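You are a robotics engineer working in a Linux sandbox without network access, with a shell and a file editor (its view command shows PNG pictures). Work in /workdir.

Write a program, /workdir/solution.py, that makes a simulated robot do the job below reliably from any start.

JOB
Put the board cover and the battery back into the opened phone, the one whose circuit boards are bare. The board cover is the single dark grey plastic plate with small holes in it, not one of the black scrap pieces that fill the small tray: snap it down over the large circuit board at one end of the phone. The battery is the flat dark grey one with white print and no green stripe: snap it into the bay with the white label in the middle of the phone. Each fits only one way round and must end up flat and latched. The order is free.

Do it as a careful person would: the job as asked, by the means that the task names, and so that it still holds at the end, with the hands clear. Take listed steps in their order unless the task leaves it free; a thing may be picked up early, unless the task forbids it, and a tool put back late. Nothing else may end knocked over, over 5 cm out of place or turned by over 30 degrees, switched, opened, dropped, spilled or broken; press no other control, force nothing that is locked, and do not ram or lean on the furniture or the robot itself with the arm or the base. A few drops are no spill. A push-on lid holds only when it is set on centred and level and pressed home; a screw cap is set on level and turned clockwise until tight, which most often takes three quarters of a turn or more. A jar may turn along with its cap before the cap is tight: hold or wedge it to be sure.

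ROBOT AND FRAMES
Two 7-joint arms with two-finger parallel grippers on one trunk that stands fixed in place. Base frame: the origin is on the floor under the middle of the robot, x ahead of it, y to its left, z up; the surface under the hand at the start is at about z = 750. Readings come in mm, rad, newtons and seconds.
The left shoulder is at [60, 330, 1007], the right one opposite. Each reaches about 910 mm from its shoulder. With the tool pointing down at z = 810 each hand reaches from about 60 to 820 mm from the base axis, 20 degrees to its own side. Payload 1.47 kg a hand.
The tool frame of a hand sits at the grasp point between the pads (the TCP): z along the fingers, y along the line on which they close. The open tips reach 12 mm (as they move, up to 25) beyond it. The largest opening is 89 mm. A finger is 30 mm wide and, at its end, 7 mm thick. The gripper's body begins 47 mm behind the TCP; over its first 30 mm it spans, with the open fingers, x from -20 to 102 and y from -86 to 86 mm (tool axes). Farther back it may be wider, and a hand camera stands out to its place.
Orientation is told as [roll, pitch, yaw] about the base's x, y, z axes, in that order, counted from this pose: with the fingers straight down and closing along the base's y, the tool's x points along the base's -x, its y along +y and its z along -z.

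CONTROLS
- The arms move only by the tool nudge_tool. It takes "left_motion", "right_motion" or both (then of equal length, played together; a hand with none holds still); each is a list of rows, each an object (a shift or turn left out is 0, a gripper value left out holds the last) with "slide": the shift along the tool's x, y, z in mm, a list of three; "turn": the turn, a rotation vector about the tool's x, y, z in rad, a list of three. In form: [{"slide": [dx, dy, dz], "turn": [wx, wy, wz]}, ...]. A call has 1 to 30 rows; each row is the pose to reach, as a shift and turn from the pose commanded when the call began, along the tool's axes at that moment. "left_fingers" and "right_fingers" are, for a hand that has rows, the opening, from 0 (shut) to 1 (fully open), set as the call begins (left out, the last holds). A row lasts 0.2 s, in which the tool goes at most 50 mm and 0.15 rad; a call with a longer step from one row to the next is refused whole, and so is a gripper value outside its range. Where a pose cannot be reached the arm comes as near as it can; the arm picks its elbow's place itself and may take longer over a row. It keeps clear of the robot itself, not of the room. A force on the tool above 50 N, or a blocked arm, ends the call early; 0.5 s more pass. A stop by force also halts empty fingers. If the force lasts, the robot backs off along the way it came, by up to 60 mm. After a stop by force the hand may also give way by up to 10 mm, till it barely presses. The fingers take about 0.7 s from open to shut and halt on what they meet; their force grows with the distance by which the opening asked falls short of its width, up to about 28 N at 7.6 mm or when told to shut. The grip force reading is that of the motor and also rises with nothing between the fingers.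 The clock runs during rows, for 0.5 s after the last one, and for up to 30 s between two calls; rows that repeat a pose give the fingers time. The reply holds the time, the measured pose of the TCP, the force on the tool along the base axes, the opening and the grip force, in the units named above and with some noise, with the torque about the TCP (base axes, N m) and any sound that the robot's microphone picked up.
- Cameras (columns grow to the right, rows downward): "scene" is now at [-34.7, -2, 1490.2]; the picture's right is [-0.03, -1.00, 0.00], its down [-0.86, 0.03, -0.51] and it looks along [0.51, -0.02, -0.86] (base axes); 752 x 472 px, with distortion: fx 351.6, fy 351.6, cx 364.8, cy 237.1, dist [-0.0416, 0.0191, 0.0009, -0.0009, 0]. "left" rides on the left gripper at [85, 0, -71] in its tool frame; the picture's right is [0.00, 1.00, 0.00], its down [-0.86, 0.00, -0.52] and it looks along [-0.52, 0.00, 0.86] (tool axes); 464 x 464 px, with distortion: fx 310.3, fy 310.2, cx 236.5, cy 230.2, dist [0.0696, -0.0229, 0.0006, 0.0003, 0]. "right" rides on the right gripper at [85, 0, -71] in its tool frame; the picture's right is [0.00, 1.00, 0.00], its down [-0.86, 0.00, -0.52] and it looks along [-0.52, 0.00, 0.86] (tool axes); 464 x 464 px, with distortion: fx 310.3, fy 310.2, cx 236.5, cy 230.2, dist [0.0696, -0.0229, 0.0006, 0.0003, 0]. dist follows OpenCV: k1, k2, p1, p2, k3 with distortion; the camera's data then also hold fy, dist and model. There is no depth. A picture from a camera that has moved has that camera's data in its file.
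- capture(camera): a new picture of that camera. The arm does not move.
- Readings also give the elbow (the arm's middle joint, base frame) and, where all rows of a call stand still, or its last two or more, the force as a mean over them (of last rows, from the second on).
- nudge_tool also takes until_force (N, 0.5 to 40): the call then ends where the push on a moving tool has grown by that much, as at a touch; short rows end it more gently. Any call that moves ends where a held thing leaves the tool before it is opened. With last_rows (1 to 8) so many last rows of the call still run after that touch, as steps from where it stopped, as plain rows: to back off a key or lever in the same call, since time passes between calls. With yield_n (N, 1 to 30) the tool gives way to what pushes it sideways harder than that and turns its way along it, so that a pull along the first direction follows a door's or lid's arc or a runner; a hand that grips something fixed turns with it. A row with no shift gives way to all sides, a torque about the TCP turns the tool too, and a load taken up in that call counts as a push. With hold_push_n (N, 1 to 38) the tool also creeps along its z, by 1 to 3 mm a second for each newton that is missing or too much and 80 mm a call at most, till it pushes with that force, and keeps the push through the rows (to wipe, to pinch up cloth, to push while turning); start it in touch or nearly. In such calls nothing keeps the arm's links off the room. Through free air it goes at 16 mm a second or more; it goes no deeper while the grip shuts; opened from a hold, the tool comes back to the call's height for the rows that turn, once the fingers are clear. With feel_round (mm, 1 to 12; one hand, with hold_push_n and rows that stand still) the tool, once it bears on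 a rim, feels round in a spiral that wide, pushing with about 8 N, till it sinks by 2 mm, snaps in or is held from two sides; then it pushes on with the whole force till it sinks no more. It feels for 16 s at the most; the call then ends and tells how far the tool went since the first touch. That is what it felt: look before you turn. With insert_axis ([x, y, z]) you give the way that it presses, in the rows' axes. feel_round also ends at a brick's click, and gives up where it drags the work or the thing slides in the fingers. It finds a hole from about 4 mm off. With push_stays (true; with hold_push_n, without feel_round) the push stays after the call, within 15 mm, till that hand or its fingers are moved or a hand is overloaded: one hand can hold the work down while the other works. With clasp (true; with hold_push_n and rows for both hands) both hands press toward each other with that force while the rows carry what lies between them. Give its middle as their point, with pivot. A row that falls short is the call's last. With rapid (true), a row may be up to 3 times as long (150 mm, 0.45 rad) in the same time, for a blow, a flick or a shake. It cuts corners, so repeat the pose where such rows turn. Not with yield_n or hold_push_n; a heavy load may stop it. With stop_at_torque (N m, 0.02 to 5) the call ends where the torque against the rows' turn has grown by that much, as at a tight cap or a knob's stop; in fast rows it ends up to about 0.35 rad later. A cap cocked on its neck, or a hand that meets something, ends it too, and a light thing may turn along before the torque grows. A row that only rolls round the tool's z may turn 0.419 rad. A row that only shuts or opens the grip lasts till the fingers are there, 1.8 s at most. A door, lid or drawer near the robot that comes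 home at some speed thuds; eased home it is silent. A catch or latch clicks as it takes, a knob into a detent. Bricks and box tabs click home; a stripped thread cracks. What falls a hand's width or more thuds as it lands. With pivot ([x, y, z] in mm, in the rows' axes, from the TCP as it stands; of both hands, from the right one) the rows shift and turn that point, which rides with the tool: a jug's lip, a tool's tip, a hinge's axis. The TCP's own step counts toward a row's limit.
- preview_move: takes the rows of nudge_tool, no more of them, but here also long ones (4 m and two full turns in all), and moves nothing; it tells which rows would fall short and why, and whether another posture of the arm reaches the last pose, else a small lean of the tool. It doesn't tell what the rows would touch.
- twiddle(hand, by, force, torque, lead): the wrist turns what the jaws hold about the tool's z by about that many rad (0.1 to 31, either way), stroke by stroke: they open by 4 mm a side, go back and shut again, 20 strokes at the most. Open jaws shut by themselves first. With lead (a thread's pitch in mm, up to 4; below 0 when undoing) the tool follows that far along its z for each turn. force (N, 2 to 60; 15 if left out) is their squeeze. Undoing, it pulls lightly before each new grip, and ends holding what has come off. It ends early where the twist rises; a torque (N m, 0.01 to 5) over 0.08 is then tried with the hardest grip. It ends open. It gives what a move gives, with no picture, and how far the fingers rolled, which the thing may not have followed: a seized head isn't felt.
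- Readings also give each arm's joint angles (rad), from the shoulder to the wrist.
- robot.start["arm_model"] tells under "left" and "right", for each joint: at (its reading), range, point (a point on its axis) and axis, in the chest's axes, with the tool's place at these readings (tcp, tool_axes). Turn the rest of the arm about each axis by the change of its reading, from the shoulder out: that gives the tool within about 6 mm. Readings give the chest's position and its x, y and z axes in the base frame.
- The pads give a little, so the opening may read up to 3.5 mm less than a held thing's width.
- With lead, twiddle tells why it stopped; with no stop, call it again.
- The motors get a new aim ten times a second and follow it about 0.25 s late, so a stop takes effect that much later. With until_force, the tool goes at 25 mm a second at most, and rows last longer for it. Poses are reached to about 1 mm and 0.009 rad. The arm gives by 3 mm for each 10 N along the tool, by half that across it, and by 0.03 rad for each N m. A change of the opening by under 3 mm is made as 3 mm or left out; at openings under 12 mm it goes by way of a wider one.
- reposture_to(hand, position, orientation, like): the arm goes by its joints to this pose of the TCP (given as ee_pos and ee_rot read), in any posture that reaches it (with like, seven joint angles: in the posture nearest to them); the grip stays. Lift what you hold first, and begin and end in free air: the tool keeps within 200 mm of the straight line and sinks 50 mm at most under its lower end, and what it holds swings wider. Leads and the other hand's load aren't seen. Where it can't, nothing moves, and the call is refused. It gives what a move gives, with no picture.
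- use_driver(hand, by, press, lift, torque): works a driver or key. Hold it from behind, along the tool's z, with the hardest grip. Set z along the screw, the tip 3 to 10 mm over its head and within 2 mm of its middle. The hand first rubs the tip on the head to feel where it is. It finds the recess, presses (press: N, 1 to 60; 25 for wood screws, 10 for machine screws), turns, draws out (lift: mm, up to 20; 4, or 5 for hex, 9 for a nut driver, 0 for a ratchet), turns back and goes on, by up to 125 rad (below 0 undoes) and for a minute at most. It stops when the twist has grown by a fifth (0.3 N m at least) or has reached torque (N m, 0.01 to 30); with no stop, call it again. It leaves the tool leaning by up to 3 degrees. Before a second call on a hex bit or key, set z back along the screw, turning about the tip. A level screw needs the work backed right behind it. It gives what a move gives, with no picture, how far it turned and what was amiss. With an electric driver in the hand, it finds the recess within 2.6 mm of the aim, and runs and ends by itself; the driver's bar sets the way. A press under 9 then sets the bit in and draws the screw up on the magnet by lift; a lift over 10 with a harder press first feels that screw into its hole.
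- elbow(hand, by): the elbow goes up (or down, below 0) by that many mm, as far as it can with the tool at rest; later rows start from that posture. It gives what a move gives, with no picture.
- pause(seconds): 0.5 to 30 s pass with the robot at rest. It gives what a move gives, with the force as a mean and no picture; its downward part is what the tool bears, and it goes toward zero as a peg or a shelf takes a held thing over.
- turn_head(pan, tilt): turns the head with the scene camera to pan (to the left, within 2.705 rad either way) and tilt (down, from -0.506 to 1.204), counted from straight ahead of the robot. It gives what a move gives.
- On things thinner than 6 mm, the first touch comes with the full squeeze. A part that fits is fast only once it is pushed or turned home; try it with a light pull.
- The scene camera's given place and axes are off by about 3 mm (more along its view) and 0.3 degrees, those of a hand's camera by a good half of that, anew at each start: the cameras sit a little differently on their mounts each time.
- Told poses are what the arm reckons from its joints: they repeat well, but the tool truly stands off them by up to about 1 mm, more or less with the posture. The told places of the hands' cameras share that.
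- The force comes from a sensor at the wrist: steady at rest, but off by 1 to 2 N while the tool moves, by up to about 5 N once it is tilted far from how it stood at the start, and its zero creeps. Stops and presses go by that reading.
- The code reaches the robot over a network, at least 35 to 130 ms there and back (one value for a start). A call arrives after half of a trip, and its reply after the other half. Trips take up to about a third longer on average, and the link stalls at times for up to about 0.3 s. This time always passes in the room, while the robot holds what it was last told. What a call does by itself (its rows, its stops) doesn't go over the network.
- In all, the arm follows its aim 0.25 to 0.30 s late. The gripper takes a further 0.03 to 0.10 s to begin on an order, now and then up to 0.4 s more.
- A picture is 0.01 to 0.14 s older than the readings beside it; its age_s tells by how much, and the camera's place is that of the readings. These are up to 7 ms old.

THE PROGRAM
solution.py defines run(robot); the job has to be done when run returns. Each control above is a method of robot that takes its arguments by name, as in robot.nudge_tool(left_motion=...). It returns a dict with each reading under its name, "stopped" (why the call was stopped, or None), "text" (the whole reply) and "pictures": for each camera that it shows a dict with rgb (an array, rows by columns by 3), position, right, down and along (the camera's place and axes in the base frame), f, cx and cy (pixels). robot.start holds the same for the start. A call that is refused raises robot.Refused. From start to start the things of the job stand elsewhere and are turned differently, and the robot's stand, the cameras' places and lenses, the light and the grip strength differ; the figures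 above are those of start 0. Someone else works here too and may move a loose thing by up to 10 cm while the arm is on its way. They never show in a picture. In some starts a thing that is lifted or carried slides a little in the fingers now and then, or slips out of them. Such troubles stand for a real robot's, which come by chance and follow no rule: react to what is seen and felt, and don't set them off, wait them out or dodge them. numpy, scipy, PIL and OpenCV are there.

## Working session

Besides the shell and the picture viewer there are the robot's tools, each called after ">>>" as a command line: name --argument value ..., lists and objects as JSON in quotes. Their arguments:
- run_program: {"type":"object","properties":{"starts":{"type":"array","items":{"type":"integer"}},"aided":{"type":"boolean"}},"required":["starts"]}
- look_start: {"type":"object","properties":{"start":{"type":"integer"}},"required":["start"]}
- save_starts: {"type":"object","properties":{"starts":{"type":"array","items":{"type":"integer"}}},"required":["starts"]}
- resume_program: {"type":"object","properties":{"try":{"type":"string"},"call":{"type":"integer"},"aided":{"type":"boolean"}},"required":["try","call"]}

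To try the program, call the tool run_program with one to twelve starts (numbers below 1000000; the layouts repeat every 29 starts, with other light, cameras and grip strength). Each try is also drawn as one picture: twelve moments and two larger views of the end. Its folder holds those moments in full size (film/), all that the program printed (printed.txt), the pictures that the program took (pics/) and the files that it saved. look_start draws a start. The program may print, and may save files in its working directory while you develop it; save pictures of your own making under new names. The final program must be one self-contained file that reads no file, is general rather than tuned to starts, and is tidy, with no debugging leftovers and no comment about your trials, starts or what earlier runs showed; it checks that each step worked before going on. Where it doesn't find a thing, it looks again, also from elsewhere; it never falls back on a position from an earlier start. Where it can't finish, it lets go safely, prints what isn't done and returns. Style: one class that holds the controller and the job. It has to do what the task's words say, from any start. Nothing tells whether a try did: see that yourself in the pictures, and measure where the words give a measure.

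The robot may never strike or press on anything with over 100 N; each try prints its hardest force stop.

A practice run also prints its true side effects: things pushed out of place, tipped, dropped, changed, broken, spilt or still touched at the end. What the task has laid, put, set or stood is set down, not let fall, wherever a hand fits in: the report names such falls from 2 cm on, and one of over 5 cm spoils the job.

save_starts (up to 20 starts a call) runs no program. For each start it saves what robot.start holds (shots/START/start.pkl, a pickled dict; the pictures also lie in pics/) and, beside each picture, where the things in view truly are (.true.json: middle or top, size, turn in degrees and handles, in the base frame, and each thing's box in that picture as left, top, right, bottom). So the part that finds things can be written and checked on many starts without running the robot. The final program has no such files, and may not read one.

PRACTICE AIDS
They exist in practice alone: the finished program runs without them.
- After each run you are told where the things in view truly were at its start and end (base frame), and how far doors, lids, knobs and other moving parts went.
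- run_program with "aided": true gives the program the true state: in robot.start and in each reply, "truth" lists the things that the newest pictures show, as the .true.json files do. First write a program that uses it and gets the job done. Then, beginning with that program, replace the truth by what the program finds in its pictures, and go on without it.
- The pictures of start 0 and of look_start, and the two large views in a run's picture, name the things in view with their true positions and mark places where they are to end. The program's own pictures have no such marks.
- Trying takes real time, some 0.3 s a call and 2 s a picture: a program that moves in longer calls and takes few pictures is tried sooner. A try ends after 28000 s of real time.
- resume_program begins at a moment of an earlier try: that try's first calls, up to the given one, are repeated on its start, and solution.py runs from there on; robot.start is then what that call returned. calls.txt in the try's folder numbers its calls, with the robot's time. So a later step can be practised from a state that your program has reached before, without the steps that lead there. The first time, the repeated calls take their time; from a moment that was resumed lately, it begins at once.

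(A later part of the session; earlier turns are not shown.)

```bash
cd /workdir && cat job.py
```

```text
TABLE = 750.0
WORK_AREA = frame((590, 0, TABLE)), (190, 280)          # middle and half sides of the area that is searched
SIDE = dict(left=1, right=-1)
SHOULDER = dict(left=(60, 330), right=(60, -330))
REACH = 700.0                                           # how far from its shoulder a hand works with ease
REST = [0.0, 0.3, -0.15, 1.6, 0.05, 1.3, -2.5]          # joints of a parked arm: leaning forward, wrist unwound
DOWN = np.diag([-1.0, 1.0, -1.0, 1.0])                  # the tool's axes with the fingers straight down
AIM_STEP = np.array([1.03] * 3 + [0.0087] * 3)          # the arm's aim changes in such steps
OPEN, FINGER = 89.0, 7.2                                # the widest opening; the thickness of a fingertip
PLAY, CLOSE_PLAY = 5.0, 2.2                             # between an open finger and a part: on the table, on the phone
LOOK, CARRY, HOVER = 65.0, 18.0, 11.0                   # over the table: the empty tool; a held part's foot
LATCH = 1.4                                             # a part that is not yet latched rests this much higher
BITE = 3.1                                              # the rounded fingertips must reach this far below a part's top
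ROUNDS = 30                                             # attempts at one part


def tip_depth(opening):
    """How far the fingertips reach beyond the TCP."""
    return np.sqrt(52 ** 2 - ((opening - 19.5) / 2) ** 2) - 26.6


def level(pose, z=None):
    """The pose without its tilt, at height z if given."""
    return frame((*pose[:2, 3], pose[2, 3] if z is None else z), (0, 0, yaw_of(pose)))


def tilt_of(pose):
    return np.arccos(min(abs(pose[2, 2]), 1.0))


def box_of(thing, pose):
    x, y, z = thing["size"]
    return pose, np.array([-x / 2 - 1.5, -y / 2 - 1.5, 0.3]), np.array([x / 2 + 1.5, y / 2 + 1.5, z])


def heading(pose, hand):
    """The pose's yaw, counted so that it lies within the wrist's range."""
    return SIDE[hand] * ((SIDE[hand] * yaw_of(pose) + 0.4) % (2 * np.pi) - 0.4)


def stretch(pose, hand):
    """How far a place is from the hand's shoulder."""
    return norm(pose[:2, 3] - SHOULDER[hand])


def hold_of(grip):
    """A grip is the hand's heading against the part's, in quarter turns, and its shift along the part's sides."""
    return spin(grip[0] * np.pi / 2) @ frame((grip[1], 0, 0))


def width_of(part, grip):
    return part["size"][1 - grip[0] % 2]


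class PhoneRepair:
    """Works with one hand at a time. A step that fails raises RuntimeError, and the job looks and starts anew."""

    def __init__(self, robot):
        self.robot, self.state, self.hand = robot, robot.start, "right"
        self.bias = {h: np.zeros(3) for h in SIDE}      # how far off each hand's camera sees things, in tool axes
        self.floor = dict.fromkeys(SIDE, 0.0)           # how much too high each hand feels the table
        self.phone = PHONE
        self.places = {}                                # by name: where each thing was seen last
        self.first_places = {}                          # by name: where each thing lay on the table at first
        self.failed_grips = []                          # grips that did not get the part off its place
        self.leave_at = None                            # where to leave the phone, if it had to be drawn nearer
        self.part = self.held = self.width = None       # what is in the hand, its pose there and its width
        self.snapped = self.slid = False                # whether the part was heard to snap; was slid along the bay

    # Moving

    def reading(self, name, hand=None):
        return self.state[f"{hand or self.hand}_{name}"]

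    def tool(self, hand=None):
        turn = Rotation.from_euler("xyz", self.reading("ee_rot", hand)).as_rotvec()
        return frame(self.reading("ee_pos", hand), turn) @ DOWN

    def shift(self, slide=(0, 0, 0), turn=(0, 0, 0), opening=None, wait=1, **feel):
        """Moves the hand along the base axes; tells whether it met the force that it was to feel for."""
        stride, twist = (max(1, norm(slide) / 20), 0.02) if feel else (20, 0.1) if self.part else (40, 0.14)
        count = int(np.ceil(max(norm(slide) / stride, norm(turn) / twist, 1)))
        for steps in np.array_split(np.arange(count), np.ceil(count / 24)):
            back = self.tool()[:3, :3].T / count
            rows = [dict(slide=list(back @ slide * k), turn=list(back @ turn * k)) for k in range(1, len(steps) + 1)]
            order = {f"{self.hand}_motion": rows + rows[-1:] * wait}
            if opening is not None:
                order[f"{self.hand}_fingers"] = opening / OPEN
            self.state = self.robot.nudge_tool(**order, **feel)
            stopped = self.state["stopped"] or ""
            self.snapped |= "snap" in str(self.state.get("heard"))
            if self.part and ("left the tool" in stopped or self.reading("grip_width") < self.width - 6):
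                raise RuntimeError(f"the {self.forget_part()} slipped out of the fingers")
            if stopped and "until_force" not in feel:
                raise RuntimeError(stopped)
            if stopped:
                return True
        return False

    def gap(self, goal):
        tool = self.tool()
        return np.r_[goal[:3, 3] - tool[:3, 3], Rotation.from_matrix(goal[:3, :3] @ tool[:3, :3].T).as_rotvec()]

    def settle(self, goal):
        """Brings the tool as near to a pose close by as the steps of its aim allow."""
        for _ in range(4):
            steps = np.round(self.gap(goal) / AIM_STEP * np.where(abs(self.gap(goal)) < AIM_STEP, 0.8, 1))
            if not steps.any():
                break
            self.shift(*np.split(steps * AIM_STEP, 2))
        if (abs(self.gap(goal)) > 2.5 * AIM_STEP).any():
            raise RuntimeError("the hand fell short of its pose")

    def turns_to(self, goals, hand):
        """The turns by which a hand reaches the goals one after another; None if it cannot."""
        tool, rows, turns = self.tool(hand), [], []
        wound = SIDE[hand] * (self.reading("joint angles", hand)[6] + 2.65)
        start = yaw_of(tool) + 2 * np.pi * round((wound - yaw_of(tool)) / (2 * np.pi))
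        place = tool[:3, 3]
        for goal in goals:
            turn = heading(goal, hand) - start - sum(turns)
            if np.cos(turn) > 0.96:
                turn = np.arcsin(np.sin(turn))
            rows += [dict(slide=list(tool[:3, :3].T @ (place + (goal[:3, 3] - place) * k - tool[:3, 3])),
                          turn=[0, 0, -(sum(turns) + turn * k)]) for k in (1 / 3, 2 / 3, 1)]
            place, turns = goal[:3, 3], turns + [turn]
        if norm(turns, 1) >= 4 * np.pi:
            return None
        preview = self.robot.preview_move(**{f"{hand}_motion": rows})
        return turns if "every row is in reach" in preview["text"] else None

    def travel(self, goal, opening=None):
        """Rises first if the goal is higher, then goes straight there with the fingers down."""
        if goal[2, 3] > self.tool()[2, 3] + 3:
            self.shift((0, 0, min(goal[2, 3] - self.tool()[2, 3], 100)))
        if tilt_of(self.tool()) > 0.02:
            self.shift(turn=self.gap(level(self.tool()) @ DOWN)[3:])
        turns = self.turns_to([goal], self.hand)
        if turns is None:
            raise RuntimeError(f"the {self.hand} hand cannot reach {np.round(goal[:3, 3])}")
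        self.shift(goal[:3, 3] - self.tool()[:3, 3], (0, 0, turns[0]), opening, wait=2)

    def rise(self, height=LOOK):
        if self.tool()[2, 3] < TABLE + height - 3:
            self.shift((0, 0, TABLE + height - self.tool()[2, 3]))

    def park(self):
        """Takes the empty hand up and out to its own side, and the arm into the posture that reaches farthest."""
        side = SIDE[self.hand]
        place = [550, 400 * side, TABLE + 270]
        self.rise(150)
        self.shift(place - self.tool()[:3, 3], opening=OPEN)
        self.state = self.robot.reposture_to(hand=self.hand, position=place, orientation=[0, 0, 0.8 * side], like=REST)

    def use(self, hand):
        if hand != self.hand:
            self.park()
            self.hand = hand

    def hands_for(self, pose):
        """Both hands; the one at work comes first if the place is in its reach, unless the other is much nearer."""
        lead = 130 * (stretch(pose, self.hand) < REACH)
        return sorted(SIDE, key=lambda hand: stretch(pose, hand) - lead * (hand == self.hand))

    # Looking

    def picture(self, camera=None):
        camera = camera or self.hand
        picture = dict(self.robot.capture(camera=camera)["pictures"][camera])
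        picture["position"] = np.array(picture["position"], float)
        if camera in SIDE:
            picture["position"] -= self.tool()[:3, :3] @ self.bias[camera]
        return picture

    def occluders(self, thing):
        """Boxes round what may hide a thing: the fingers, the gripper and, over the phone, the parts."""
        half, tips = self.reading("grip_width") / 2, tip_depth(self.reading("grip_width"))
        shapes = [((-16, half - 0.5, -30), (16, half + 8, tips + 0.7)), ((-17, half, -30), (17, half + 14, tips - 7)),
                  ((-20, half - 3, -60), (20, 90, tips - 36))]
        boxes = [(self.tool() @ spin(side), *np.array(corners)) for corners in shapes for side in (0, np.pi)]
        return boxes + [box_of(part, self.places[part["name"]]) for part in (COVER, BATTERY)
                        if thing is self.phone and part["name"] in self.places]

    def ground(self, points):
        """The height of the phone over the table under each of the points."""
        x, y, _ = apply(inv(self.places["phone"]), points).T
        tops = [top * ((x0 < x) & (x < x1) & (y0 < y) & (y < y1)) for x0, x1, y0, y1, top in self.phone["blocks"]]
        return np.max(tops, 0)

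    def lies_flat(self, thing, pose):
        """Whether the thing lies flat on the table in that pose."""
        if thing is self.phone:
            return True
        return tilt_of(pose) < 0.03 and np.mean(self.ground(apply(pose, thing["edges"][:, :3])) > 0) < 0.1

    def note(self, picture, thing, found):
        """Keeps the pose if the fit is genuine. What lies on the table also shows the camera's error along its view."""
        if not is_genuine(picture, thing, found):
            return False
        self.places[thing["name"]] = found["pose"]
        if self.lies_flat(thing, found["pose"]):
            error = np.array(picture["along"]) * (found["pose"][2, 3] - TABLE) / picture["along"][2]
            self.bias[self.hand] += self.tool()[:3, :3].T @ error
            self.places[thing["name"]] = level(frame(-error) @ found["pose"])
            self.first_places.setdefault(thing["name"], self.places[thing["name"]])
        return True

    def spot(self, picture, thing, middle, reach):
        """Fits of the thing, lying flat, to the likeliest places round the middle; the best first."""
        boxes = self.occluders(thing)
        guesses = candidates(picture, thing, level(middle, TABLE), reach, np.pi, 2.0, boxes, 3)
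        return sorted((refine(picture, thing, guess, FLAT, boxes) for guess in guesses), key=score, reverse=True)

    def look_at(self, pose, sideways=0.0):
        """A picture from close above a place, by whichever hand gets there."""
        self.rise()
        for hand in self.hands_for(pose):
            for yaw in (yaw_of(self.tool(hand)), 0.3 * SIDE[hand]):
                place = pose[:2, 3] + (SHOULDER[hand] - pose[:2, 3]) * max(1 - REACH / stretch(pose, hand), 0)
                goal = frame((*place, TABLE + LOOK), (0, 0, yaw + sideways * SIDE[hand])) @ DOWN
                if self.turns_to([goal], hand):
                    self.use(hand)
                    self.travel(goal, OPEN)
                    return self.picture()
        return None

    def confirm(self, thing, guess, sideways=0.0):
        """Looks closely round the guess and notes where the thing is, if it is there."""
        picture = self.look_at(guess, sideways)
        if picture is None:
            return False
        found = self.spot(picture, thing, guess, (70, 70))[0]
        plain = found["outline"] > 0.8 and found["proof"] > thing["doubt"] + 0.2
        if thing is not self.phone and not (plain and self.lies_flat(thing, found["pose"])):
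            boxes = self.occluders(thing)
            guesses = candidates(picture, marks_of(thing), level(guess, TABLE + 5), (70, 70), np.pi, 1.2, boxes, 2)
            found = max([found] + [refine_leaning(picture, thing, guess, boxes) for guess in guesses],
                        key=lambda item: item["proof"] + 0.3 * item["outline"])
        return self.note(picture, thing, found)

    def overviews(self):
        """Pictures of the work area from one place after another."""
        for x, y in ((520, 0), (480, 150), (480, -150), (620, 50)):
            goal = frame((x, y, TABLE + 270)) @ DOWN
            self.rise()
            hand = next((hand for hand in self.hands_for(goal) if self.turns_to([goal], hand)), None)
            if hand:
                self.use(hand)
                self.travel(goal, OPEN)
                yield self.picture()
        self.park()
        self.state = self.robot.turn_head(pan=0.0, tilt=0.9)
        yield self.picture("scene")

    def find(self, thing):
        """Looks where the thing was last, then over the whole work area, then round the phone from other sides."""
        last = self.places.pop(thing["name"], None)
        if last is not None and self.confirm(thing, last):
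            return
        for picture in self.overviews():
            fits = [found for found in self.spot(picture, thing, *WORK_AREA)[:2] if score(found) > 0.95]
            if thing is self.phone and fits and is_genuine(picture, thing, fits[0]):
                self.first_places.setdefault(thing["name"], fits[0]["pose"])
            if any(self.confirm(thing, found["pose"]) for found in fits):
                return
        for guess, sideways in product((last, self.places.get("phone")), (1.0, 2.0)):
            if guess is not None and self.confirm(thing, guess, sideways):
                return
        raise RuntimeError(f"the {thing['name']} is nowhere to be seen")

    def offset_of(self, part):
        """The part's pose, counted from its seat."""
        return inv(self.places["phone"] @ frame(part["seat"])) @ self.places[part["name"]]

    def sight(self, part, guess):
        """Finds the part near the guess and the phone under it in one picture; tells which of them are there."""
        picture = self.picture()
        found = refine_leaning(picture, part, guess, self.occluders(part), 8)
        part_seen = is_genuine(picture, part, found)
        self.places[part["name"]] = found["pose"] if part_seen else guess
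        found = refine(picture, self.phone, self.places["phone"], FLAT, self.occluders(self.phone))
        if not is_genuine(picture, self.phone, found):
            found = self.spot(picture, self.phone, self.places["phone"], (120, 120))[0]
< truncated lines 287-313 >
...at = self.places[part["name"]], self.places["phone"] @ frame(part["seat"])
        options = []
        for grip in product(range(4), range(-30, 31, 5)):
            spare, hold = self.spare_depth(part, grip), hold_of(grip) @ DOWN
            if spare < -2 or abs(grip[1]) > part["size"][grip[0] % 2] / 2 - 3:
                continue
            goals = [level(lying, TABLE + 22) @ hold]
            if grip[0] in part["grips"]:
                goals += [frame(goals[0][:3, 3]) @ spin(yaw_of(seat)) @ spin(yaw_of(hold)) @ DOWN,
                          level(seat, TABLE + 26) @ hold]
            for rank, hand in enumerate(self.hands_for(seat)):
                turned = [SIDE[hand] * heading(goal, hand) for goal in goals]
                cost = (-3 * spare + 8 * (spare < 0) + abs(grip[1]) / 12 + 3 * (grip[0] not in part["grips"][:2]) + rank
                        + 5 * (grip[0] not in part["grips"])
                        + np.ptp(turned) / 2 + 3 * max(-min(turned), max(turned) - 5.2, 0)
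                        + (max(REACH, stretch(seat, hand), *(stretch(goal, hand) for goal in goals)) - REACH) / 4
                        + sum(4 + 3 * (norm((hold_of(other) - hold)[:2, 3]) < 12)
                              for other in self.failed_grips if (grip[0] - other[0]) % 2 == 0))
                options.append((cost, hand, grip, goals))
        for _, hand, grip, goals in sorted(options, key=lambda option: option[0]):
            if self.turns_to(goals, hand):
                return hand, grip
        raise RuntimeError(f"no hand can take the {part['name']} to its seat")

    def fingertips_over(self, thing, spot=(0, 0)):
        """Shuts the fingers and brings their tips just above a spot on the thing."""
        top = self.places[thing["name"]] @ frame((*spot, thing["size"][2] + tip_depth(0) + 6))
        self.shift(opening=0, wait=4)
        self.settle(frame(top[:3, 3], (0, 0, yaw_of(self.tool()))) @ DOWN)

    def drag(self, thing, way, spot=(0, 0)):
        """Slides a thing along under the fingertips."""
        self.fingertips_over(thing, spot)
        if not self.shift((0, 0, -12), until_force=3):
            raise RuntimeError(f"the fingertips do not meet the {thing['name']}")
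        self.shift(way, hold_push_n=3)
        self.rise()

    def make_room(self, part):
        """Slides a part that has sunk into the bay to its middle, so that a finger fits in at either end.

        Tells whether there was any call for it.
        """
        offset = inv(self.places["phone"] @ frame(BATTERY["seat"])) @ self.places[part["name"]]
        if self.slid or not 2 < abs(offset[0, 3]) < 22 or self.lies_flat(part, self.places[part["name"]]):
            return False
        self.slid, self.failed_grips = True, []
        self.drag(part, -offset[0, 3] * self.places["phone"][:3, 0])
        return True

    def slide_phone(self, goal):
        """Slides the phone to a place on the table, by the spot nearest its middle that is in reach."""
        for _ in range(4):
            self.find(self.phone)
            start = self.places["phone"]
            way = np.r_[goal - start[:2, 3], 0]
            if norm(way) < 6:
                return
            self.use(min(SIDE, key=lambda hand: stretch(start, hand)))
            spots = {xy: start @ frame((*xy, LOOK)) for xy in product((0, -25, 25, -50, 50), (0, -18, 18))}
            spot = min(spots, key=lambda xy: max(REACH, stretch(spots[xy], self.hand),
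                                                 stretch(frame(way) @ spots[xy], self.hand)))
            self.travel(frame(spots[spot][:3, 3], (0, 0, yaw_of(self.tool()))) @ DOWN)
            self.drag(self.phone, 1.1 * way, spot)
            self.places["phone"] = frame(way) @ start
        raise RuntimeError("the phone does not slide to its place")

    def beyond_reach(self, part, phone):
        """How much too far the part's seat is, with the phone in that pose, for the hand that best serves both."""
        lying, seat = self.places[part["name"]], phone @ frame(part["seat"])
        hand = min(SIDE, key=lambda hand: stretch(seat, hand) + 9 * max(stretch(lying, hand) - REACH - 15, 0))
        return max(stretch(seat, hand) - REACH, 0)

    def draw_into_reach(self, part):
        """Slides the phone halfway back to where it lay at first, and nearer yet if the part's seat calls for it."""
        phone = self.places["phone"]
        if self.leave_at is None:
            self.leave_at = 0.55 * self.first_places["phone"][:2, 3] + 0.45 * phone[:2, 3]
        halfway = frame((*self.leave_at, TABLE), (0, 0, yaw_of(phone)))
        self.slide_phone(self.leave_at - (1.2 * self.beyond_reach(part, halfway), 0))

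    def pick(self, part, grip):
        """Takes the part by its edges, with the fingertips as low as the ground allows."""
        name, width, opening = part["name"], width_of(part, grip), self.opening_for(part, grip)
        flat, hold = self.lies_flat(part, self.places[name]), hold_of(grip) @ DOWN

        def tips_at(height):
            return self.places[name] @ frame((0, 0, height + tip_depth(opening))) @ hold

        def fit_again():
            picture, boxes = self.picture(), self.occluders(part)
            if flat:
                return picture, part, refine(picture, part, self.places[name], FLAT, boxes, 12)
            return picture, part, refine_leaning(picture, part, self.places[name], boxes, 8)

        self.travel(level(self.places[name], TABLE + LOOK) @ hold, opening)
        self.failed_grips.append(grip)
        if self.shift(self.gap(tips_at(13))[:3], until_force=6):
            raise RuntimeError(f"something is in the way over the {name}")
        self.settle(tips_at(13))
        if not self.note(*fit_again()):
            self.failed_grips.pop()
            raise RuntimeError(f"the {name} is no longer under the hand")
        lowest = part["tips"] if flat else max(self.obstacle(part, grip) - 1.2, part["tips"])
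        tips = lowest + tip_depth(width) - tip_depth(opening)
        self.settle(tips_at(max(tips, 0) + 4.5))
        if flat:
            self.shift((0, 0, -tips - 8), until_force=2.5)
            floor = -self.gap(tips_at(0))[2]
            if abs(floor) > 2.5:
                raise RuntimeError(f"the fingers do not meet the table beside the {name}")
            self.floor[self.hand] = floor
        self.settle(tips_at(tips + self.floor[self.hand]))
        self.snapped = False
        self.shift(opening=width - 9, wait=4)
        if not -2.5 < self.reading("grip_width") - width < 1:
            self.shift(opening=opening, wait=3)
            raise RuntimeError(f"the fingers did not get hold of the {name}")
        # The part now lies midway between the fingers, which shows the camera's error to the side.
        if flat and self.note(*fit_again()):
            self.bias[self.hand][1] += (inv(self.tool()) @ self.places[name])[1, 3]
        self.part, self.width, self.held = part, width, inv(self.tool()) @ self.places[name]
        self.held[1, 3] = 0.0
        self.failed_grips, self.slid = [], False
        self.shift((0, 0, TABLE + CARRY - self.places[name][2, 3]))

    def tool_for(self, pose):
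        """The level tool's pose that brings the held part to a pose."""
        return pose @ inv(DOWN @ level(DOWN @ self.held))

    def carry(self, pose):
        """Takes the held part to a pose, low over the table; it is turned first, so that it arrives square."""
        now = self.tool() @ self.held
        if np.cos(yaw_of(pose) - yaw_of(now)) < 0.98:
            self.travel(self.tool_for(frame((*now[:2, 3], TABLE + CARRY), (0, 0, yaw_of(pose)))))
        self.travel(self.tool_for(level(pose, TABLE + CARRY)))

    def forget_part(self):
        """Notes where the held part leaves the hand; tells its name."""
        name, self.part = self.part["name"], None
        self.places[name] = self.tool() @ self.held
        return name

    def release(self):
        self.forget_part()
        self.shift(opening=self.width + 2 * PLAY, wait=3)

    def set_down(self):
        self.shift((0, 0, TABLE - 6 - (self.tool() @ self.held)[2, 3]), until_force=3)
        self.release()

    def put_aside(self):
        """Lays the held part on the table where a thing lay at first, as far as can be from the other things."""
        others = [pose for name, pose in self.places.items() if name != self.part["name"]]
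        place = max(self.first_places.values(), key=lambda place: min(norm((place - pose)[:2, 3]) for pose in others))
        now = yaw_of(self.tool() @ self.held)
        for yaw in [*sorted((yaw_of(place), yaw_of(place) + np.pi), key=lambda yaw: -np.cos(yaw - now)), now]:
            goal = self.tool_for(frame((*place[:2, 3], TABLE + CARRY), (0, 0, yaw)))
            if self.turns_to([goal], self.hand):
                self.travel(goal)
                break
        self.set_down()

    # Setting in

    def line_up(self, part):
        """Brings the held part over its seat, correcting by eye for slips and for a phone that has moved."""
        height = CARRY
        for attempt in range(8):
            aim = level(self.places["phone"], TABLE) @ frame((part["seat"][0] + part["lead"], 0, height))
            if height == CARRY:
                self.carry(aim)
            self.settle(self.tool_for(aim))
            part_seen, phone_seen = self.sight(part, self.tool() @ self.held)
            self.held = inv(self.tool()) @ self.places[part["name"]]
            if not phone_seen:
                self.set_down()
                raise RuntimeError("the phone is no longer under the hand")
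            if not part_seen or tilt_of(self.places[part["name"]]) > 0.045:
                raise RuntimeError(f"the {part['name']} has shifted in the fingers")
            offset = self.offset_of(part)
            miss, askew = norm(offset[:2, 3] - (part["lead"], 0)), abs(yaw_of(offset))
            if height == HOVER and miss < 0.6 + 0.1 * attempt and askew < 0.012:
                return
            height = HOVER if miss < 12 and askew < 0.2 else CARRY
        raise RuntimeError(f"the {part['name']} could not be lined up")

    def in_guide(self, part):
        """Whether the part lies square in its seat, latched or on its latches."""
        offset = self.offset_of(part)
        return (abs(offset[:3, 3]) < (1.5, 1.2, LATCH + 1)).all() and abs(yaw_of(offset)) < 0.03

    def set_in(self, part):
        """Lowers the held part till it rests in its guide, and lets go."""
        for _ in range(3):
            self.line_up(part)
            self.shift((0, 0, part["seat"][2] - HOVER - 4), until_force=5)
            if all(self.sight(part, self.tool() @ self.held)) and self.in_guide(part):
                self.release()
                return
            self.shift((0, 0, CARRY - part["seat"][2] - LATCH))
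        raise RuntimeError(f"the {part['name']} did not go into its guide")

    def inspect(self, part):
        """Makes sure by eye that the part lies in its guide."""
        opening = None if self.reading("grip_width") > 40 else OPEN
        self.shift((0, 0, TABLE + LOOK - 15 - self.tool()[2, 3]), opening=opening, wait=4)
        if not (all(self.sight(part, self.places[part["name"]])) and self.in_guide(part)):
            raise RuntimeError(f"the {part['name']} is not in its guide")

    def press(self, part, force):
        """Presses on the middle of the part with the shut fingertips."""
        self.fingertips_over(part)
        self.shift((0, 0, -12 - 0.35 * force), until_force=force)
        self.shift((0, 0, 12))

    def lies_home(self, part):
        """Whether the part lies flat and lower than it does on its latches."""
        offset = self.offset_of(part)
        return offset[2, 3] + 35 * tilt_of(offset) < 0.65 * LATCH

    def latch(self, part):
        """Presses harder each time until the part has snapped in and is seen to lie flat in its seat."""
        for force in (16, 22, 28):
            self.inspect(part)
            if self.snapped and self.lies_home(part):
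                return
            self.press(part, force)
        self.inspect(part)
        if not (self.lies_home(part) or self.snapped and self.offset_of(part)[2, 3] < LATCH / 2):
            raise RuntimeError(f"the {part['name']} does not latch")

    # The job

    def attempt(self, part):
        """One go at the part from wherever it is now; tells whether it is latched."""
        if self.part:
            self.put_aside()
        # An arm whose shoulder leans back runs into the end of its first joint as it reaches out.
        if self.reading("joint angles")[1] < 0:
            self.park()
        self.find(self.phone)
        self.find(part)
        if self.beyond_reach(part, self.places["phone"]) > 15:
            self.draw_into_reach(part)
            self.find(part)
        if not self.in_guide(part):
            hand, grip = self.plan(part)
            if (self.failed_grips or self.spare_depth(part, grip) < 0) and self.make_room(part):
                return False
            if hand != self.hand:
                self.use(hand)
                self.find(self.phone)
            self.pick(part, grip)
            if grip[0] not in part["grips"]:
                return False
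            self.set_in(part)
        self.latch(part)
        return True

    def install(self, part):
        """Keeps at the part until it is latched, or until one setback other than a slip keeps coming back."""
        self.failed_grips, setbacks = [], []
        for _ in range(ROUNDS):
            try:
                if self.attempt(part):
                    return True
            except (RuntimeError, self.robot.Refused) as trouble:
                print(f"Setback: {trouble}")
                setbacks.append(str(trouble))
                if setbacks[-6:].count(setbacks[-1]) == 6 and "slipped" not in setbacks[-1]:
                    break
        return False

    def regardless(self, step, *arguments):
        """Runs a step whose failure must not hold up what follows."""
        try:
            step(*arguments)
        except (RuntimeError, self.robot.Refused) as trouble:
            print(f"Setback: {trouble}")

    def run(self):
        self.regardless(self.park)
        self.hand = "left"
        for part in (COVER, BATTERY):
            if self.install(part):
                print(f"The {part['name']} is latched in the phone.")
            else:
                print(f"Not done: the {part['name']} is not latched in the phone.")
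            if self.part:
                self.regardless(self.set_down)
            if {"phone", part["name"]} <= self.places.keys() and self.in_guide(part):
                del self.places[part["name"]]
                if part is COVER:
                    self.phone = with_cover(PHONE, COVER)
        if self.leave_at is not None:
            self.regardless(self.slide_phone, self.leave_at)
        self.regardless(self.park)


def run(robot):
    PhoneRepair(robot).run()
```

```bash
cd /workdir && cat vis.py; cat mk.sh; cat log.py; cat digest.sh; cat far.py
```

```text
"""Snaps the board cover and the battery back into the opened phone.

Lengths are in mm, poses are 4 x 4 matrices in the base frame. A thing's own frame lies in the middle of
its foot; in the assembled phone all three frames point the same way, x toward the small circuit board.
"""
from itertools import product

import cv2
import numpy as np
from numpy.linalg import inv, norm
from scipy.ndimage import gaussian_filter1d, map_coordinates
from scipy.spatial.transform import Rotation


def frame(xyz=(0, 0, 0), turn=(0, 0, 0)):
    """Pose from a place and a rotation vector."""
    pose = np.eye(4)
    pose[:3, :3] = Rotation.from_rotvec(turn).as_matrix()
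    pose[:3, 3] = xyz
    return pose


def spin(yaw):
    return frame(turn=(0, 0, yaw))


def apply(pose, points):
    return points @ pose[:3, :3].T + pose[:3, 3]


def yaw_of(pose):
    return np.arctan2(-pose[0, 1], pose[1, 1])


# What the things look like. An edge is a row: x, y, z, normal x, normal y, foot z, kind. The normal points
# to the brighter side. An outline that faces the camera shows at its foot, or is unusable if that is NaN.
# Relief is matt on glossy, so its brighter side changes with the light.
OUTLINE, PRINT, RELIEF = range(3)
FLAT = (5, 5, 3, 0.004, 0.004, 0.1)                     # slack of a fit, along and about x, y and z
LOOSE = (5, 5, 5, 0.1, 0.1, 0.1)


def line(start, end, z, kind=PRINT, foot=None):
    """Straight edge, brighter to its right."""
    span = np.subtract(end, start)
    count = round(norm(span) / 1.5)
    normal = span[::-1] * [1, -1] / (norm(span) + 1e-9)
    rows = [[*(start + span * (k + 0.5) / count), z, *normal, z if foot is None else foot, kind] for k in range(count)]
    return np.reshape(rows, (-1, 7))


def patch(x0, x1, y0, y1, z, radius=0.0, kind=PRINT, foot=None):
    """Edges of a rounded rectangle: a dark body if they are its outline, else a bright mark."""
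    x0, x1, y0, y1 = x0 + radius, x1 - radius, y0 + radius, y1 - radius
    corners = np.array([(x1, y1), (x0, y1), (x0, y0), (x1, y0)])
    count = int(np.ceil(radius * 1.2))
    rows = []
    for side, outward in enumerate(np.array([(0, 1), (-1, 0), (0, -1), (1, 0)])):
        for angle in (side + (np.arange(count) + 0.5) / max(count, 1)) * np.pi / 2:
            normal = np.array([np.cos(angle), np.sin(angle)])
            rows.append([*(corners[side] + radius * normal), z, *normal, z if foot is None else foot, kind])
        rows += list(line(corners[side] + radius * outward, corners[(side + 1) % 4] + radius * outward, z, kind, foot))
    return np.array(rows) * (1 if kind == OUTLINE else [1, 1, 1, -1, -1, 1, 1])


def disc(x, y, radius, z, kind=PRINT):
    return patch(x - radius, x + radius, y - radius, y + radius, z, radius, kind)


def hole(x, y, radius, z):
    return disc(x, y, radius, z) * [1, 1, 1, -1, -1, 1, 1]


def cover_edges():
    """Round corners at -x and two notches at +x; only the ribs reach down to the foot."""
    rounded = patch(-23.8, 99, -35, 35, 3.5, 7.15, OUTLINE, 1.15)
    square = patch(-99, 23.8, -35, 35, 3.5, 0, OUTLINE, 1.15)
    rows = np.vstack([rounded[rounded[:, 0] < 0], square[square[:, 0] > 0]])
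    x, y = rows[:, 0], rows[:, 1]
    rows[(abs(y) > 34.9) & (x > -12), 5] = 0.0
    rows[(x < -23.7) & (abs(y) < 19), 5] = 0.5
    rows[(x > 23.7) & ((abs(y - 12) < 4.3) | (abs(y + 11.6) < 5.2)), 0] = 22.1
    return np.vstack([
        rows, disc(-9.8, 0, 3.7, 3.85, RELIEF), disc(0.2, 0, 3.7, 3.85, RELIEF), hole(-9.8, 0, 1.6, 3.85),
        hole(0.2, 0, 1.6, 3.85), hole(-4.8, 0, 10.7, 3.5), disc(-4.8, 0, 9.9, 3.5), hole(19.8, 0, 1.4, 3.5),
        *(hole(x, y, 1.4, 3.5) for x, half in ((-17.2, 28), (-0.1, 31), (19.8, 31)) for y in (half, -half)),
        patch(4.35, 9.65, 1.3, 13.8, 3.35, 2.6, RELIEF), patch(4.75, 10.05, -23.7, -12.2, 3.35, 2.6, RELIEF),
        patch(3.3, 13.9, 19.15, 21.8, 3.5, 0, RELIEF), disc(12.2, 15.9, 1.45, 3.35, RELIEF)])


def with_cover(phone, cover):
    """The phone as it looks once the cover hides its large circuit board."""
    own, added = phone["edges"], cover["edges"].copy()
    added = added[added[:, 0] < 22]
    added[:, :3] += cover["seat"]
    added[:, 5] = np.where(added[:, 6] == OUTLINE, np.nan, added[:, 2])
    return dict(phone, edges=np.vstack([own[own[:, 0] > -23], added]), doubt=cover["doubt"],
                blocks=phone["blocks"] + [(-71, -23, -35, 35, 8.6)])


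def marks_of(thing):
    """The thing without its outline, which misleads against a dark ground."""
    return dict(thing, edges=thing["edges"][thing["edges"][:, 6] != OUTLINE])


# doubt: the proof that a fit must exceed. blocks: the phone's heights, as x0, x1, y0, y1, top. seat: a part's place
# in the phone. grips: the quarter turns of the hand that can set it in, the two best first. tips: how high over its
# foot the fingertips go. lead: how far along x from its seat it is aimed.
PHONE = dict(name="phone", size=(142, 72, 5.05), doubt=0.32, blocks=[
    (-71, 71, -36, 36, 3.2), (-71, 71, 32, 36, 5.05), (-71, 71, -36, -32, 5.05), (50.6, 71, -36, 36, 5.05),
    (-71, -22.6, -36, 36, 5.05), (-62, -23, -30, 30, 6.2), (-56, -27, -38, -36, 5.05)], edges=np.vstack([
    patch(-71, 71, -36, 36, 5.05, 10, OUTLINE, np.nan), patch(-3.2, 31, -16.2, 16, 3.2),
    patch(55.5, 61.25, -3.25, 7.9, 5), patch(62.1, 64.8, -14.95, -13.65, 5), patch(62.05, 64.85, -18.05, -16.65, 5),
    disc(66, 22, 1.7, 5), disc(66, -22, 1.7, 5), disc(55.1, 30.8, 1.7, 5), disc(55, -30.85, 1.65, 5),
    line((51.6, 16), (51.6, 26), 5.05), patch(-45, -33, 28.3, 30.3, 5), disc(-27, 0, 2.1, 5),
    disc(-27, 30.85, 2, 5), patch(-49, -38.8, 1.9, 11.8, 6.1), line((-51.45, -28), (-51.45, -6), 6.1),
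    line((-50.45, 20), (-50.45, 13), 6.1)]))
COVER = dict(name="board cover", size=(47.6, 70, 3.5), seat=(-46.75, 0, 5.05), grips=(1, 3, 0, 2), tips=-0.9, lead=0.0,
             doubt=0.18, edges=cover_edges())
BATTERY = dict(name="battery", size=(72.8, 63.8, 4.85), seat=(14, 0, 3.2), grips=(0, 2), tips=1.0, lead=0.5,
               doubt=0.3, edges=np.vstack([
    patch(-36.35, 36.35, -31.85, 31.85, 5.1, 0, OUTLINE, 0), patch(-34.5, -31, 17, 28.95, 5.2),
    patch(17.1, 26.45, 15.05, 24.4, 5.15, 2), patch(-28.85, -10, 21.2, 25.9, 5.15),
    line((32.35, -8), (32.35, 14), 5.15), line((-29, -17), (-29, 1), 5.15), line((-11, -17), (-29, -17), 5.15),
    line((15, -13.9), (-9, -13.9), 5.15), line((-12, 0.95), (7.5, 0.95), 5.15),
    line((34, -27.5), (-34, -27.5), 5.1, RELIEF)]))


def project(picture, points):
    axes = np.array([picture["right"], picture["down"], picture["along"]])
    x, y, depth = np.moveaxis((points - picture["position"]) @ axes.T, -1, 0)
    depth = np.maximum(depth, 0.5 * np.hypot(x, y) + 1e-6)
    x, y = x / depth, y / depth
    k1, k2, p1, p2, k3 = picture["dist"]
    r2 = x * x + y * y
    gain = 1 + r2 * (k1 + r2 * (k2 + r2 * k3))
    u = x * gain + 2 * p1 * x * y + p2 * (r2 + 2 * x * x)
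    v = y * gain + p1 * (r2 + 2 * y * y) + 2 * p2 * x * y
    return np.stack([picture["f"] * u + picture["cx"], picture["fy"] * v + picture["cy"]], -1)


def light(picture):
    return ((picture["rgb"] / 255.0) ** 2.2 @ [0.3, 0.59, 0.11]).astype(np.float32)


def in_sight(picture, points, boxes):
    """Which points are in the picture and behind none of the boxes (pose, low corner, high corner)."""
    pixels = project(picture, points)
    height, width = picture["rgb"].shape[:2]
    seen = ((pixels > 3) & (pixels < [width - 4, height - 4])).all(-1)
    for pose, low, high in boxes:
        eye = apply(inv(pose), np.array(picture["position"]))
        ray = apply(inv(pose), points) - eye + 1e-9
        a, b = (low - eye) / ray, (high - eye) / ray
        enter, leave = np.minimum(a, b).max(-1), np.maximum(a, b).min(-1)
        seen &= (enter > leave) | (enter > 1) | (leave < 0)
    return seen


def edge_points(edges, eye):
    """Where the edges show from the eye, in the thing's frame, and which of them are usable from there."""
    facing = ((eye[:2] - edges[:, :2]) * edges[:, 3:5]).sum(1) > 0
    heights = np.where(facing, edges[:, 5], edges[:, 2])
    return np.c_[edges[:, :2], np.nan_to_num(heights, nan=2.0)], ~np.isnan(heights)


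def candidates(picture, thing, guess, reach, turn, cell, boxes, count):
    """Poses within reach and turn of the guess where the picture's slopes, seen from above, match the edges."""
    edges, top = thing["edges"], thing["size"][2]
    radius = np.hypot(*thing["size"][:2]) / 2
    half = int((radius + 6) / cell)
    xs, ys = (cell * np.arange(-int(r / cell) - half, int(r / cell) + half + 1) for r in reach)
    grid = np.stack(np.meshgrid(xs, ys, top, indexing="ij"), -1)[:, :, 0]
    pixels = project(picture, apply(guess, grid)).astype(np.float32)
    above = np.log(cv2.remap(cv2.GaussianBlur(light(picture), (0, 0), 0.6), pixels, None, cv2.INTER_LINEAR) + 0.01)
    dx, dy = np.gradient(cv2.GaussianBlur(above, (0, 0), 0.8))
    seen = cv2.erode(in_sight(picture, apply(guess, grid), boxes).astype(np.uint8), np.ones((3, 3)))
    strength, angle = seen * np.hypot(dx, dy) / (np.hypot(dx, dy) + 0.08), np.arctan2(dy, dx)
    slopes = np.stack([strength * wave(k * angle) for k in (1, 2) for wave in (np.cos, np.sin)], -1).astype(np.float32)
    eye = apply(inv(guess), np.array(picture["position"]))
    found = []
    for yaw in np.linspace(-turn, turn, 2 * int(np.ceil(turn * radius / (2 * cell))) + 1):
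        points = apply(spin(yaw), edge_points(edges, apply(spin(-yaw), eye))[0])
        points = eye + (points - eye) * (top - eye[2]) / (points[:, 2:] - eye[2])
        cells = np.clip(np.round(points[:, :2] / cell).astype(int) + half, 0, 2 * half)
        heading = np.arctan2(edges[:, 4], edges[:, 3]) + yaw
        stencil = np.zeros((2 * half + 1, 2 * half + 1, 4), np.float32)
        np.add.at(stencil, tuple(cells.T), np.stack([((edges[:, 6] == RELIEF) == (k == 2)) * wave(k * heading)
                                                     for k in (1, 2) for wave in (np.cos, np.sin)], -1))
        _, best, _, (column, row) = cv2.minMaxLoc(cv2.matchTemplate(slopes, stencil, cv2.TM_CCORR))
        found.append((best, yaw, grid[row + half, column + half, :2]))
    kept = []
    for _, yaw, place in sorted(found, key=lambda item: -item[0]):
        if all(norm(place - other) > 15 or np.cos(yaw - heading) < 0.9 for heading, other in kept):
            kept.append((yaw, place))
    return [guess @ frame((*place, 0), (0, 0, yaw)) for yaw, place in kept[:count]]


def edge_offsets(image, pixels, normals, either_way, span):
    """How far along each normal the strongest step in brightness lies, and whether there is one.

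    Also gives a vote from -1 to 1 on whether the picture gets brighter along the normal at the pixel itself.
    """
    steps = np.arange(-span - 2, span + 2.01, 0.25)
    places = pixels[:, None] + steps[:, None] * normals[:, None]
    along = normals[:, None, ::-1] * [1, -1]
    profile = np.mean([map_coordinates(image, np.moveaxis(places + k * along, -1, 0)[::-1], order=1, mode="nearest")
                       for k in (-1, 0, 1)], axis=0)
    rise = gaussian_filter1d(profile, 2.4, order=1) * 4
    slope = rise[:, len(steps) // 2] / (profile[:, len(steps) // 2] + 0.004)
    rise[either_way] = abs(rise[either_way])
    before, here, after = rise[:, 7:-9], rise[:, 8:-8], rise[:, 9:-7]
    contrast = np.where((here >= before) & (here > after), here / (profile[:, 8:-8] + 0.004), 0)
    best = np.arange(len(pixels)), contrast.argmax(1)
    bend = np.minimum(before[best] - 2 * here[best] + after[best], -1e-12)
    sharp = contrast[best] > 0.04
    offsets = steps[8:-8][best[1]] + 0.125 * (before[best] - after[best]) / bend
    return np.where(sharp, offsets, 0), sharp, slope / (abs(slope) + 0.03)


def fit(picture, thing, guess, slack, boxes, spans):
    """Lays the thing's edges on those of the picture; slack is how far its pose may be from the guess.

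    Gives the pose, the shares of outline and marks that match, and as proof their mean vote less what chance may give.
    """
    edges, image, change = thing["edges"], light(picture), np.zeros(6)
    stiffness = np.diag(1 / np.square(slack))

    def moved(by):
        return guess @ frame(by[:3], by[3:])

    for span in spans:
        points, usable = edge_points(edges, apply(inv(moved(change)), np.array(picture["position"])))
        pixels = project(picture, apply(moved(change), points))
        tangents = project(picture, apply(moved(change), points + edges[:, [4, 3, 2]] * [-0.1, 0.1, 0])) - pixels
        normals = tangents[:, ::-1] * [-1, 1] / norm(tangents, axis=1, keepdims=True)
        seen = usable & in_sight(picture, apply(moved(change), points), boxes)
        offsets, sharp, votes = edge_offsets(image, pixels, normals, edges[:, 6] == RELIEF, span)
        slopes = np.stack([((project(picture, apply(moved(change + 1e-4 * axis), points)) - pixels) * normals).sum(1)
                           for axis in np.eye(6)], 1) / 1e-4
        step = np.zeros(6)
        for scale in np.geomspace(span / 1.5, span / 5, 8):
            weights = (seen & sharp) / (1 + ((offsets - slopes @ step) / scale) ** 2) ** 2 / (2 * scale) ** 2
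            step = np.linalg.solve(slopes.T @ (slopes * weights[:, None]) + stiffness,
                                   slopes.T @ (weights * offsets) - stiffness @ change)
        change = change + step
    good, mark = seen & sharp & (abs(offsets - slopes @ step) < 0.6), edges[:, 6] != OUTLINE
    votes = votes[seen & (edges[:, 6] == PRINT)]
    return dict(pose=moved(change), outline=(good & ~mark).sum() / max((seen & ~mark).sum(), 1),
                marks=(good & mark).sum() / max((seen & mark).sum(), 1),
                proof=votes.mean() - 3 / np.sqrt(votes.size) if votes.size else -3.0)


def refine(picture, thing, guess, slack, boxes, reach=5):
    """The better of a narrow and a wide fit from the best match close to the guess."""
    guess = candidates(picture, thing, guess, (reach, reach), 0.07, 0.6, boxes, 1)[0]
    fits = [fit(picture, thing, guess, slack, boxes, (*wide, 3, 2, 1.25, 1.25)) for wide in ((), (6, 4))]
    return max(fits, key=score)


def refine_leaning(picture, part, guess, boxes, reach=5):
    """The fit of a part that may lie tilted and against any ground."""
    best = refine(picture, marks_of(part), guess, LOOSE, boxes, reach)
    if best["marks"] < 0.93:
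        leans = [best["pose"] @ frame(turn=(x, y, 0)) for x, y in product((-0.12, 0, 0.12), repeat=2)]
        fits = [best] + [refine(picture, marks_of(part), lean, LOOSE, boxes) for lean in leans]
        best = max(fits, key=lambda found: found["marks"] + found["proof"])
    return fit(picture, part, best["pose"], (1e-3,) * 3 + (1e-5,) * 3, boxes, (1.25,))


def score(found):
    return found["marks"] + found["outline"]


def shows_green(picture, thing, pose):
    """Whether a part of the thing's top is much greener than the rest, as the stripe of the wrong battery is."""
    x, y, z = thing["size"]
    face = np.array([(u * x, v * y, z) for u, v in product(np.linspace(-0.45, 0.45, 30), repeat=2)])
    pixels = project(picture, apply(pose, face)).astype(np.float32)[None]
    red, green, blue = cv2.remap(picture["rgb"], pixels, None, cv2.INTER_LINEAR)[0].T + 10.0
    greenness = green / np.maximum(red, blue)
    return np.percentile(greenness, 97) > 1.22 * np.median(greenness)


def is_genuine(picture, thing, found):
    return found["proof"] > thing["doubt"] and not (thing is BATTERY and shows_green(picture, thing, found["pose"]))
#!/bin/sh
cd /workdir && cat vis.py job.py "$@" > solution.py && python -c "import solution"


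# ---- development logging ----
import builtins as _b
def print(*a):
    with open('log.txt', 'a') as f: _b.print(*a, file=f)
    if str(a[0]).startswith(('Not done', 'The ')): _b.print(*a)
np.set_printoptions(suppress=True, legacy='1.25')
def _show(p):
    return f"{np.round(p[:3,3],2).tolist()} {np.round(Rotation.from_matrix(p[:3,:3]).as_euler('xyz',degrees=True),2).tolist()}"
_genuine = is_genuine
def is_genuine(picture, thing, r):
    ok = _genuine(picture, thing, r)
    print(f"      fit {thing['name'][-7:]} {_show(r['pose'])} proof {r['proof']:.2f} o {r['outline']:.2f} m {r['marks']:.2f} {bool(ok)}")
    return ok
def _wrap(name, after=None):
    f = getattr(PhoneRepair, name)
    def g(self, *a, **k):
        if after is None:
            print(f"[{self.state['clock']:.0f}] {name}", *[x['name'] if isinstance(x, dict) and 'name' in x else x for x in a if isinstance(x, (dict, int, float, str, tuple)) and not (isinstance(x, dict) and 'rgb' in x)])
        r = f(self, *a, **k)
        if after: after(self, r, *a, **k)
        return r
    setattr(PhoneRepair, name, g)
for _n in ('find', 'confirm', 'pick', 'set_in', 'line_up', 'release', 'put_aside', 'latch', 'press', 'park', 'inspect', 'make_room', 'slide_phone'): _wrap(_n)
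_wrap('shift', lambda s, r, *a, **k: print('    mv', s.hand[0], s.reading('ee_pos'), s.reading('ee_rot'), 'Fz', s.reading('force')[2], 'w', s.reading('grip_width'), (s.state['stopped'] or '')[:70] if not r else f"touch {k.get('until_force')}", s.state.get('heard') or ''))
_wrap('plan', lambda s, r, part: print('  plan', r, 'tips', r and round(s.obstacle(part, r[1]), 1), 'offset', _show(s.offset_of(part)), 'cam', np.round(s.bias[s.hand], 2), 'floor', round(s.floor[s.hand], 2), 'phone', _show(s.places['phone'])))
_wrap('sight', lambda s, r, part, g: print('  sight', part['name'][-7:], [bool(x) for x in r], 'offset', _show(s.offset_of(part)), 'held', _show(DOWN @ inv(s.tool()) @ s.places[part['name']]) if s.part else ''))
_wrap('picture', lambda s, r, *a: print('    picture', *a, np.round(r['position'], 1).tolist()))
#!/bin/sh
# digest.sh run-prefix
for d in runs/$1*; do echo == $d; grep -E "plan|Setback|DROP|^The|Not done" $d/log.txt | grep -v "test drop" | sed -e 's/cam .* phone/ph/' -e 's/, 750.0\] \[0.0, 0.0,//' -e "s/[][(),']//g" | cut -c1-150 | head -${2:-60}; done


# ---- practice only: push the phone far out first ----
def run(robot):
    s = PhoneRepair(robot)
    s.park(); s.hand = 'left'
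    s.find(s.phone)
    first = s.first_places['phone']
    here = s.places['phone'][:2, 3]
    if norm(here - first[:2, 3]) < 10:
        way = np.array([735, 5]) - here
        s.regardless(s.slide_phone, here + way * min(1, 95 / norm(way)))
    s.find(s.phone); print('The phone was at', first[:2, 3], 'is at', s.places['phone'][:3, 3], yaw_of(s.places['phone']))
    s.park()
    t = PhoneRepair(robot); t.state = s.state; t.first_places['phone'] = first
    t.run()
    print('The phone was to be left at', t.leave_at)
```

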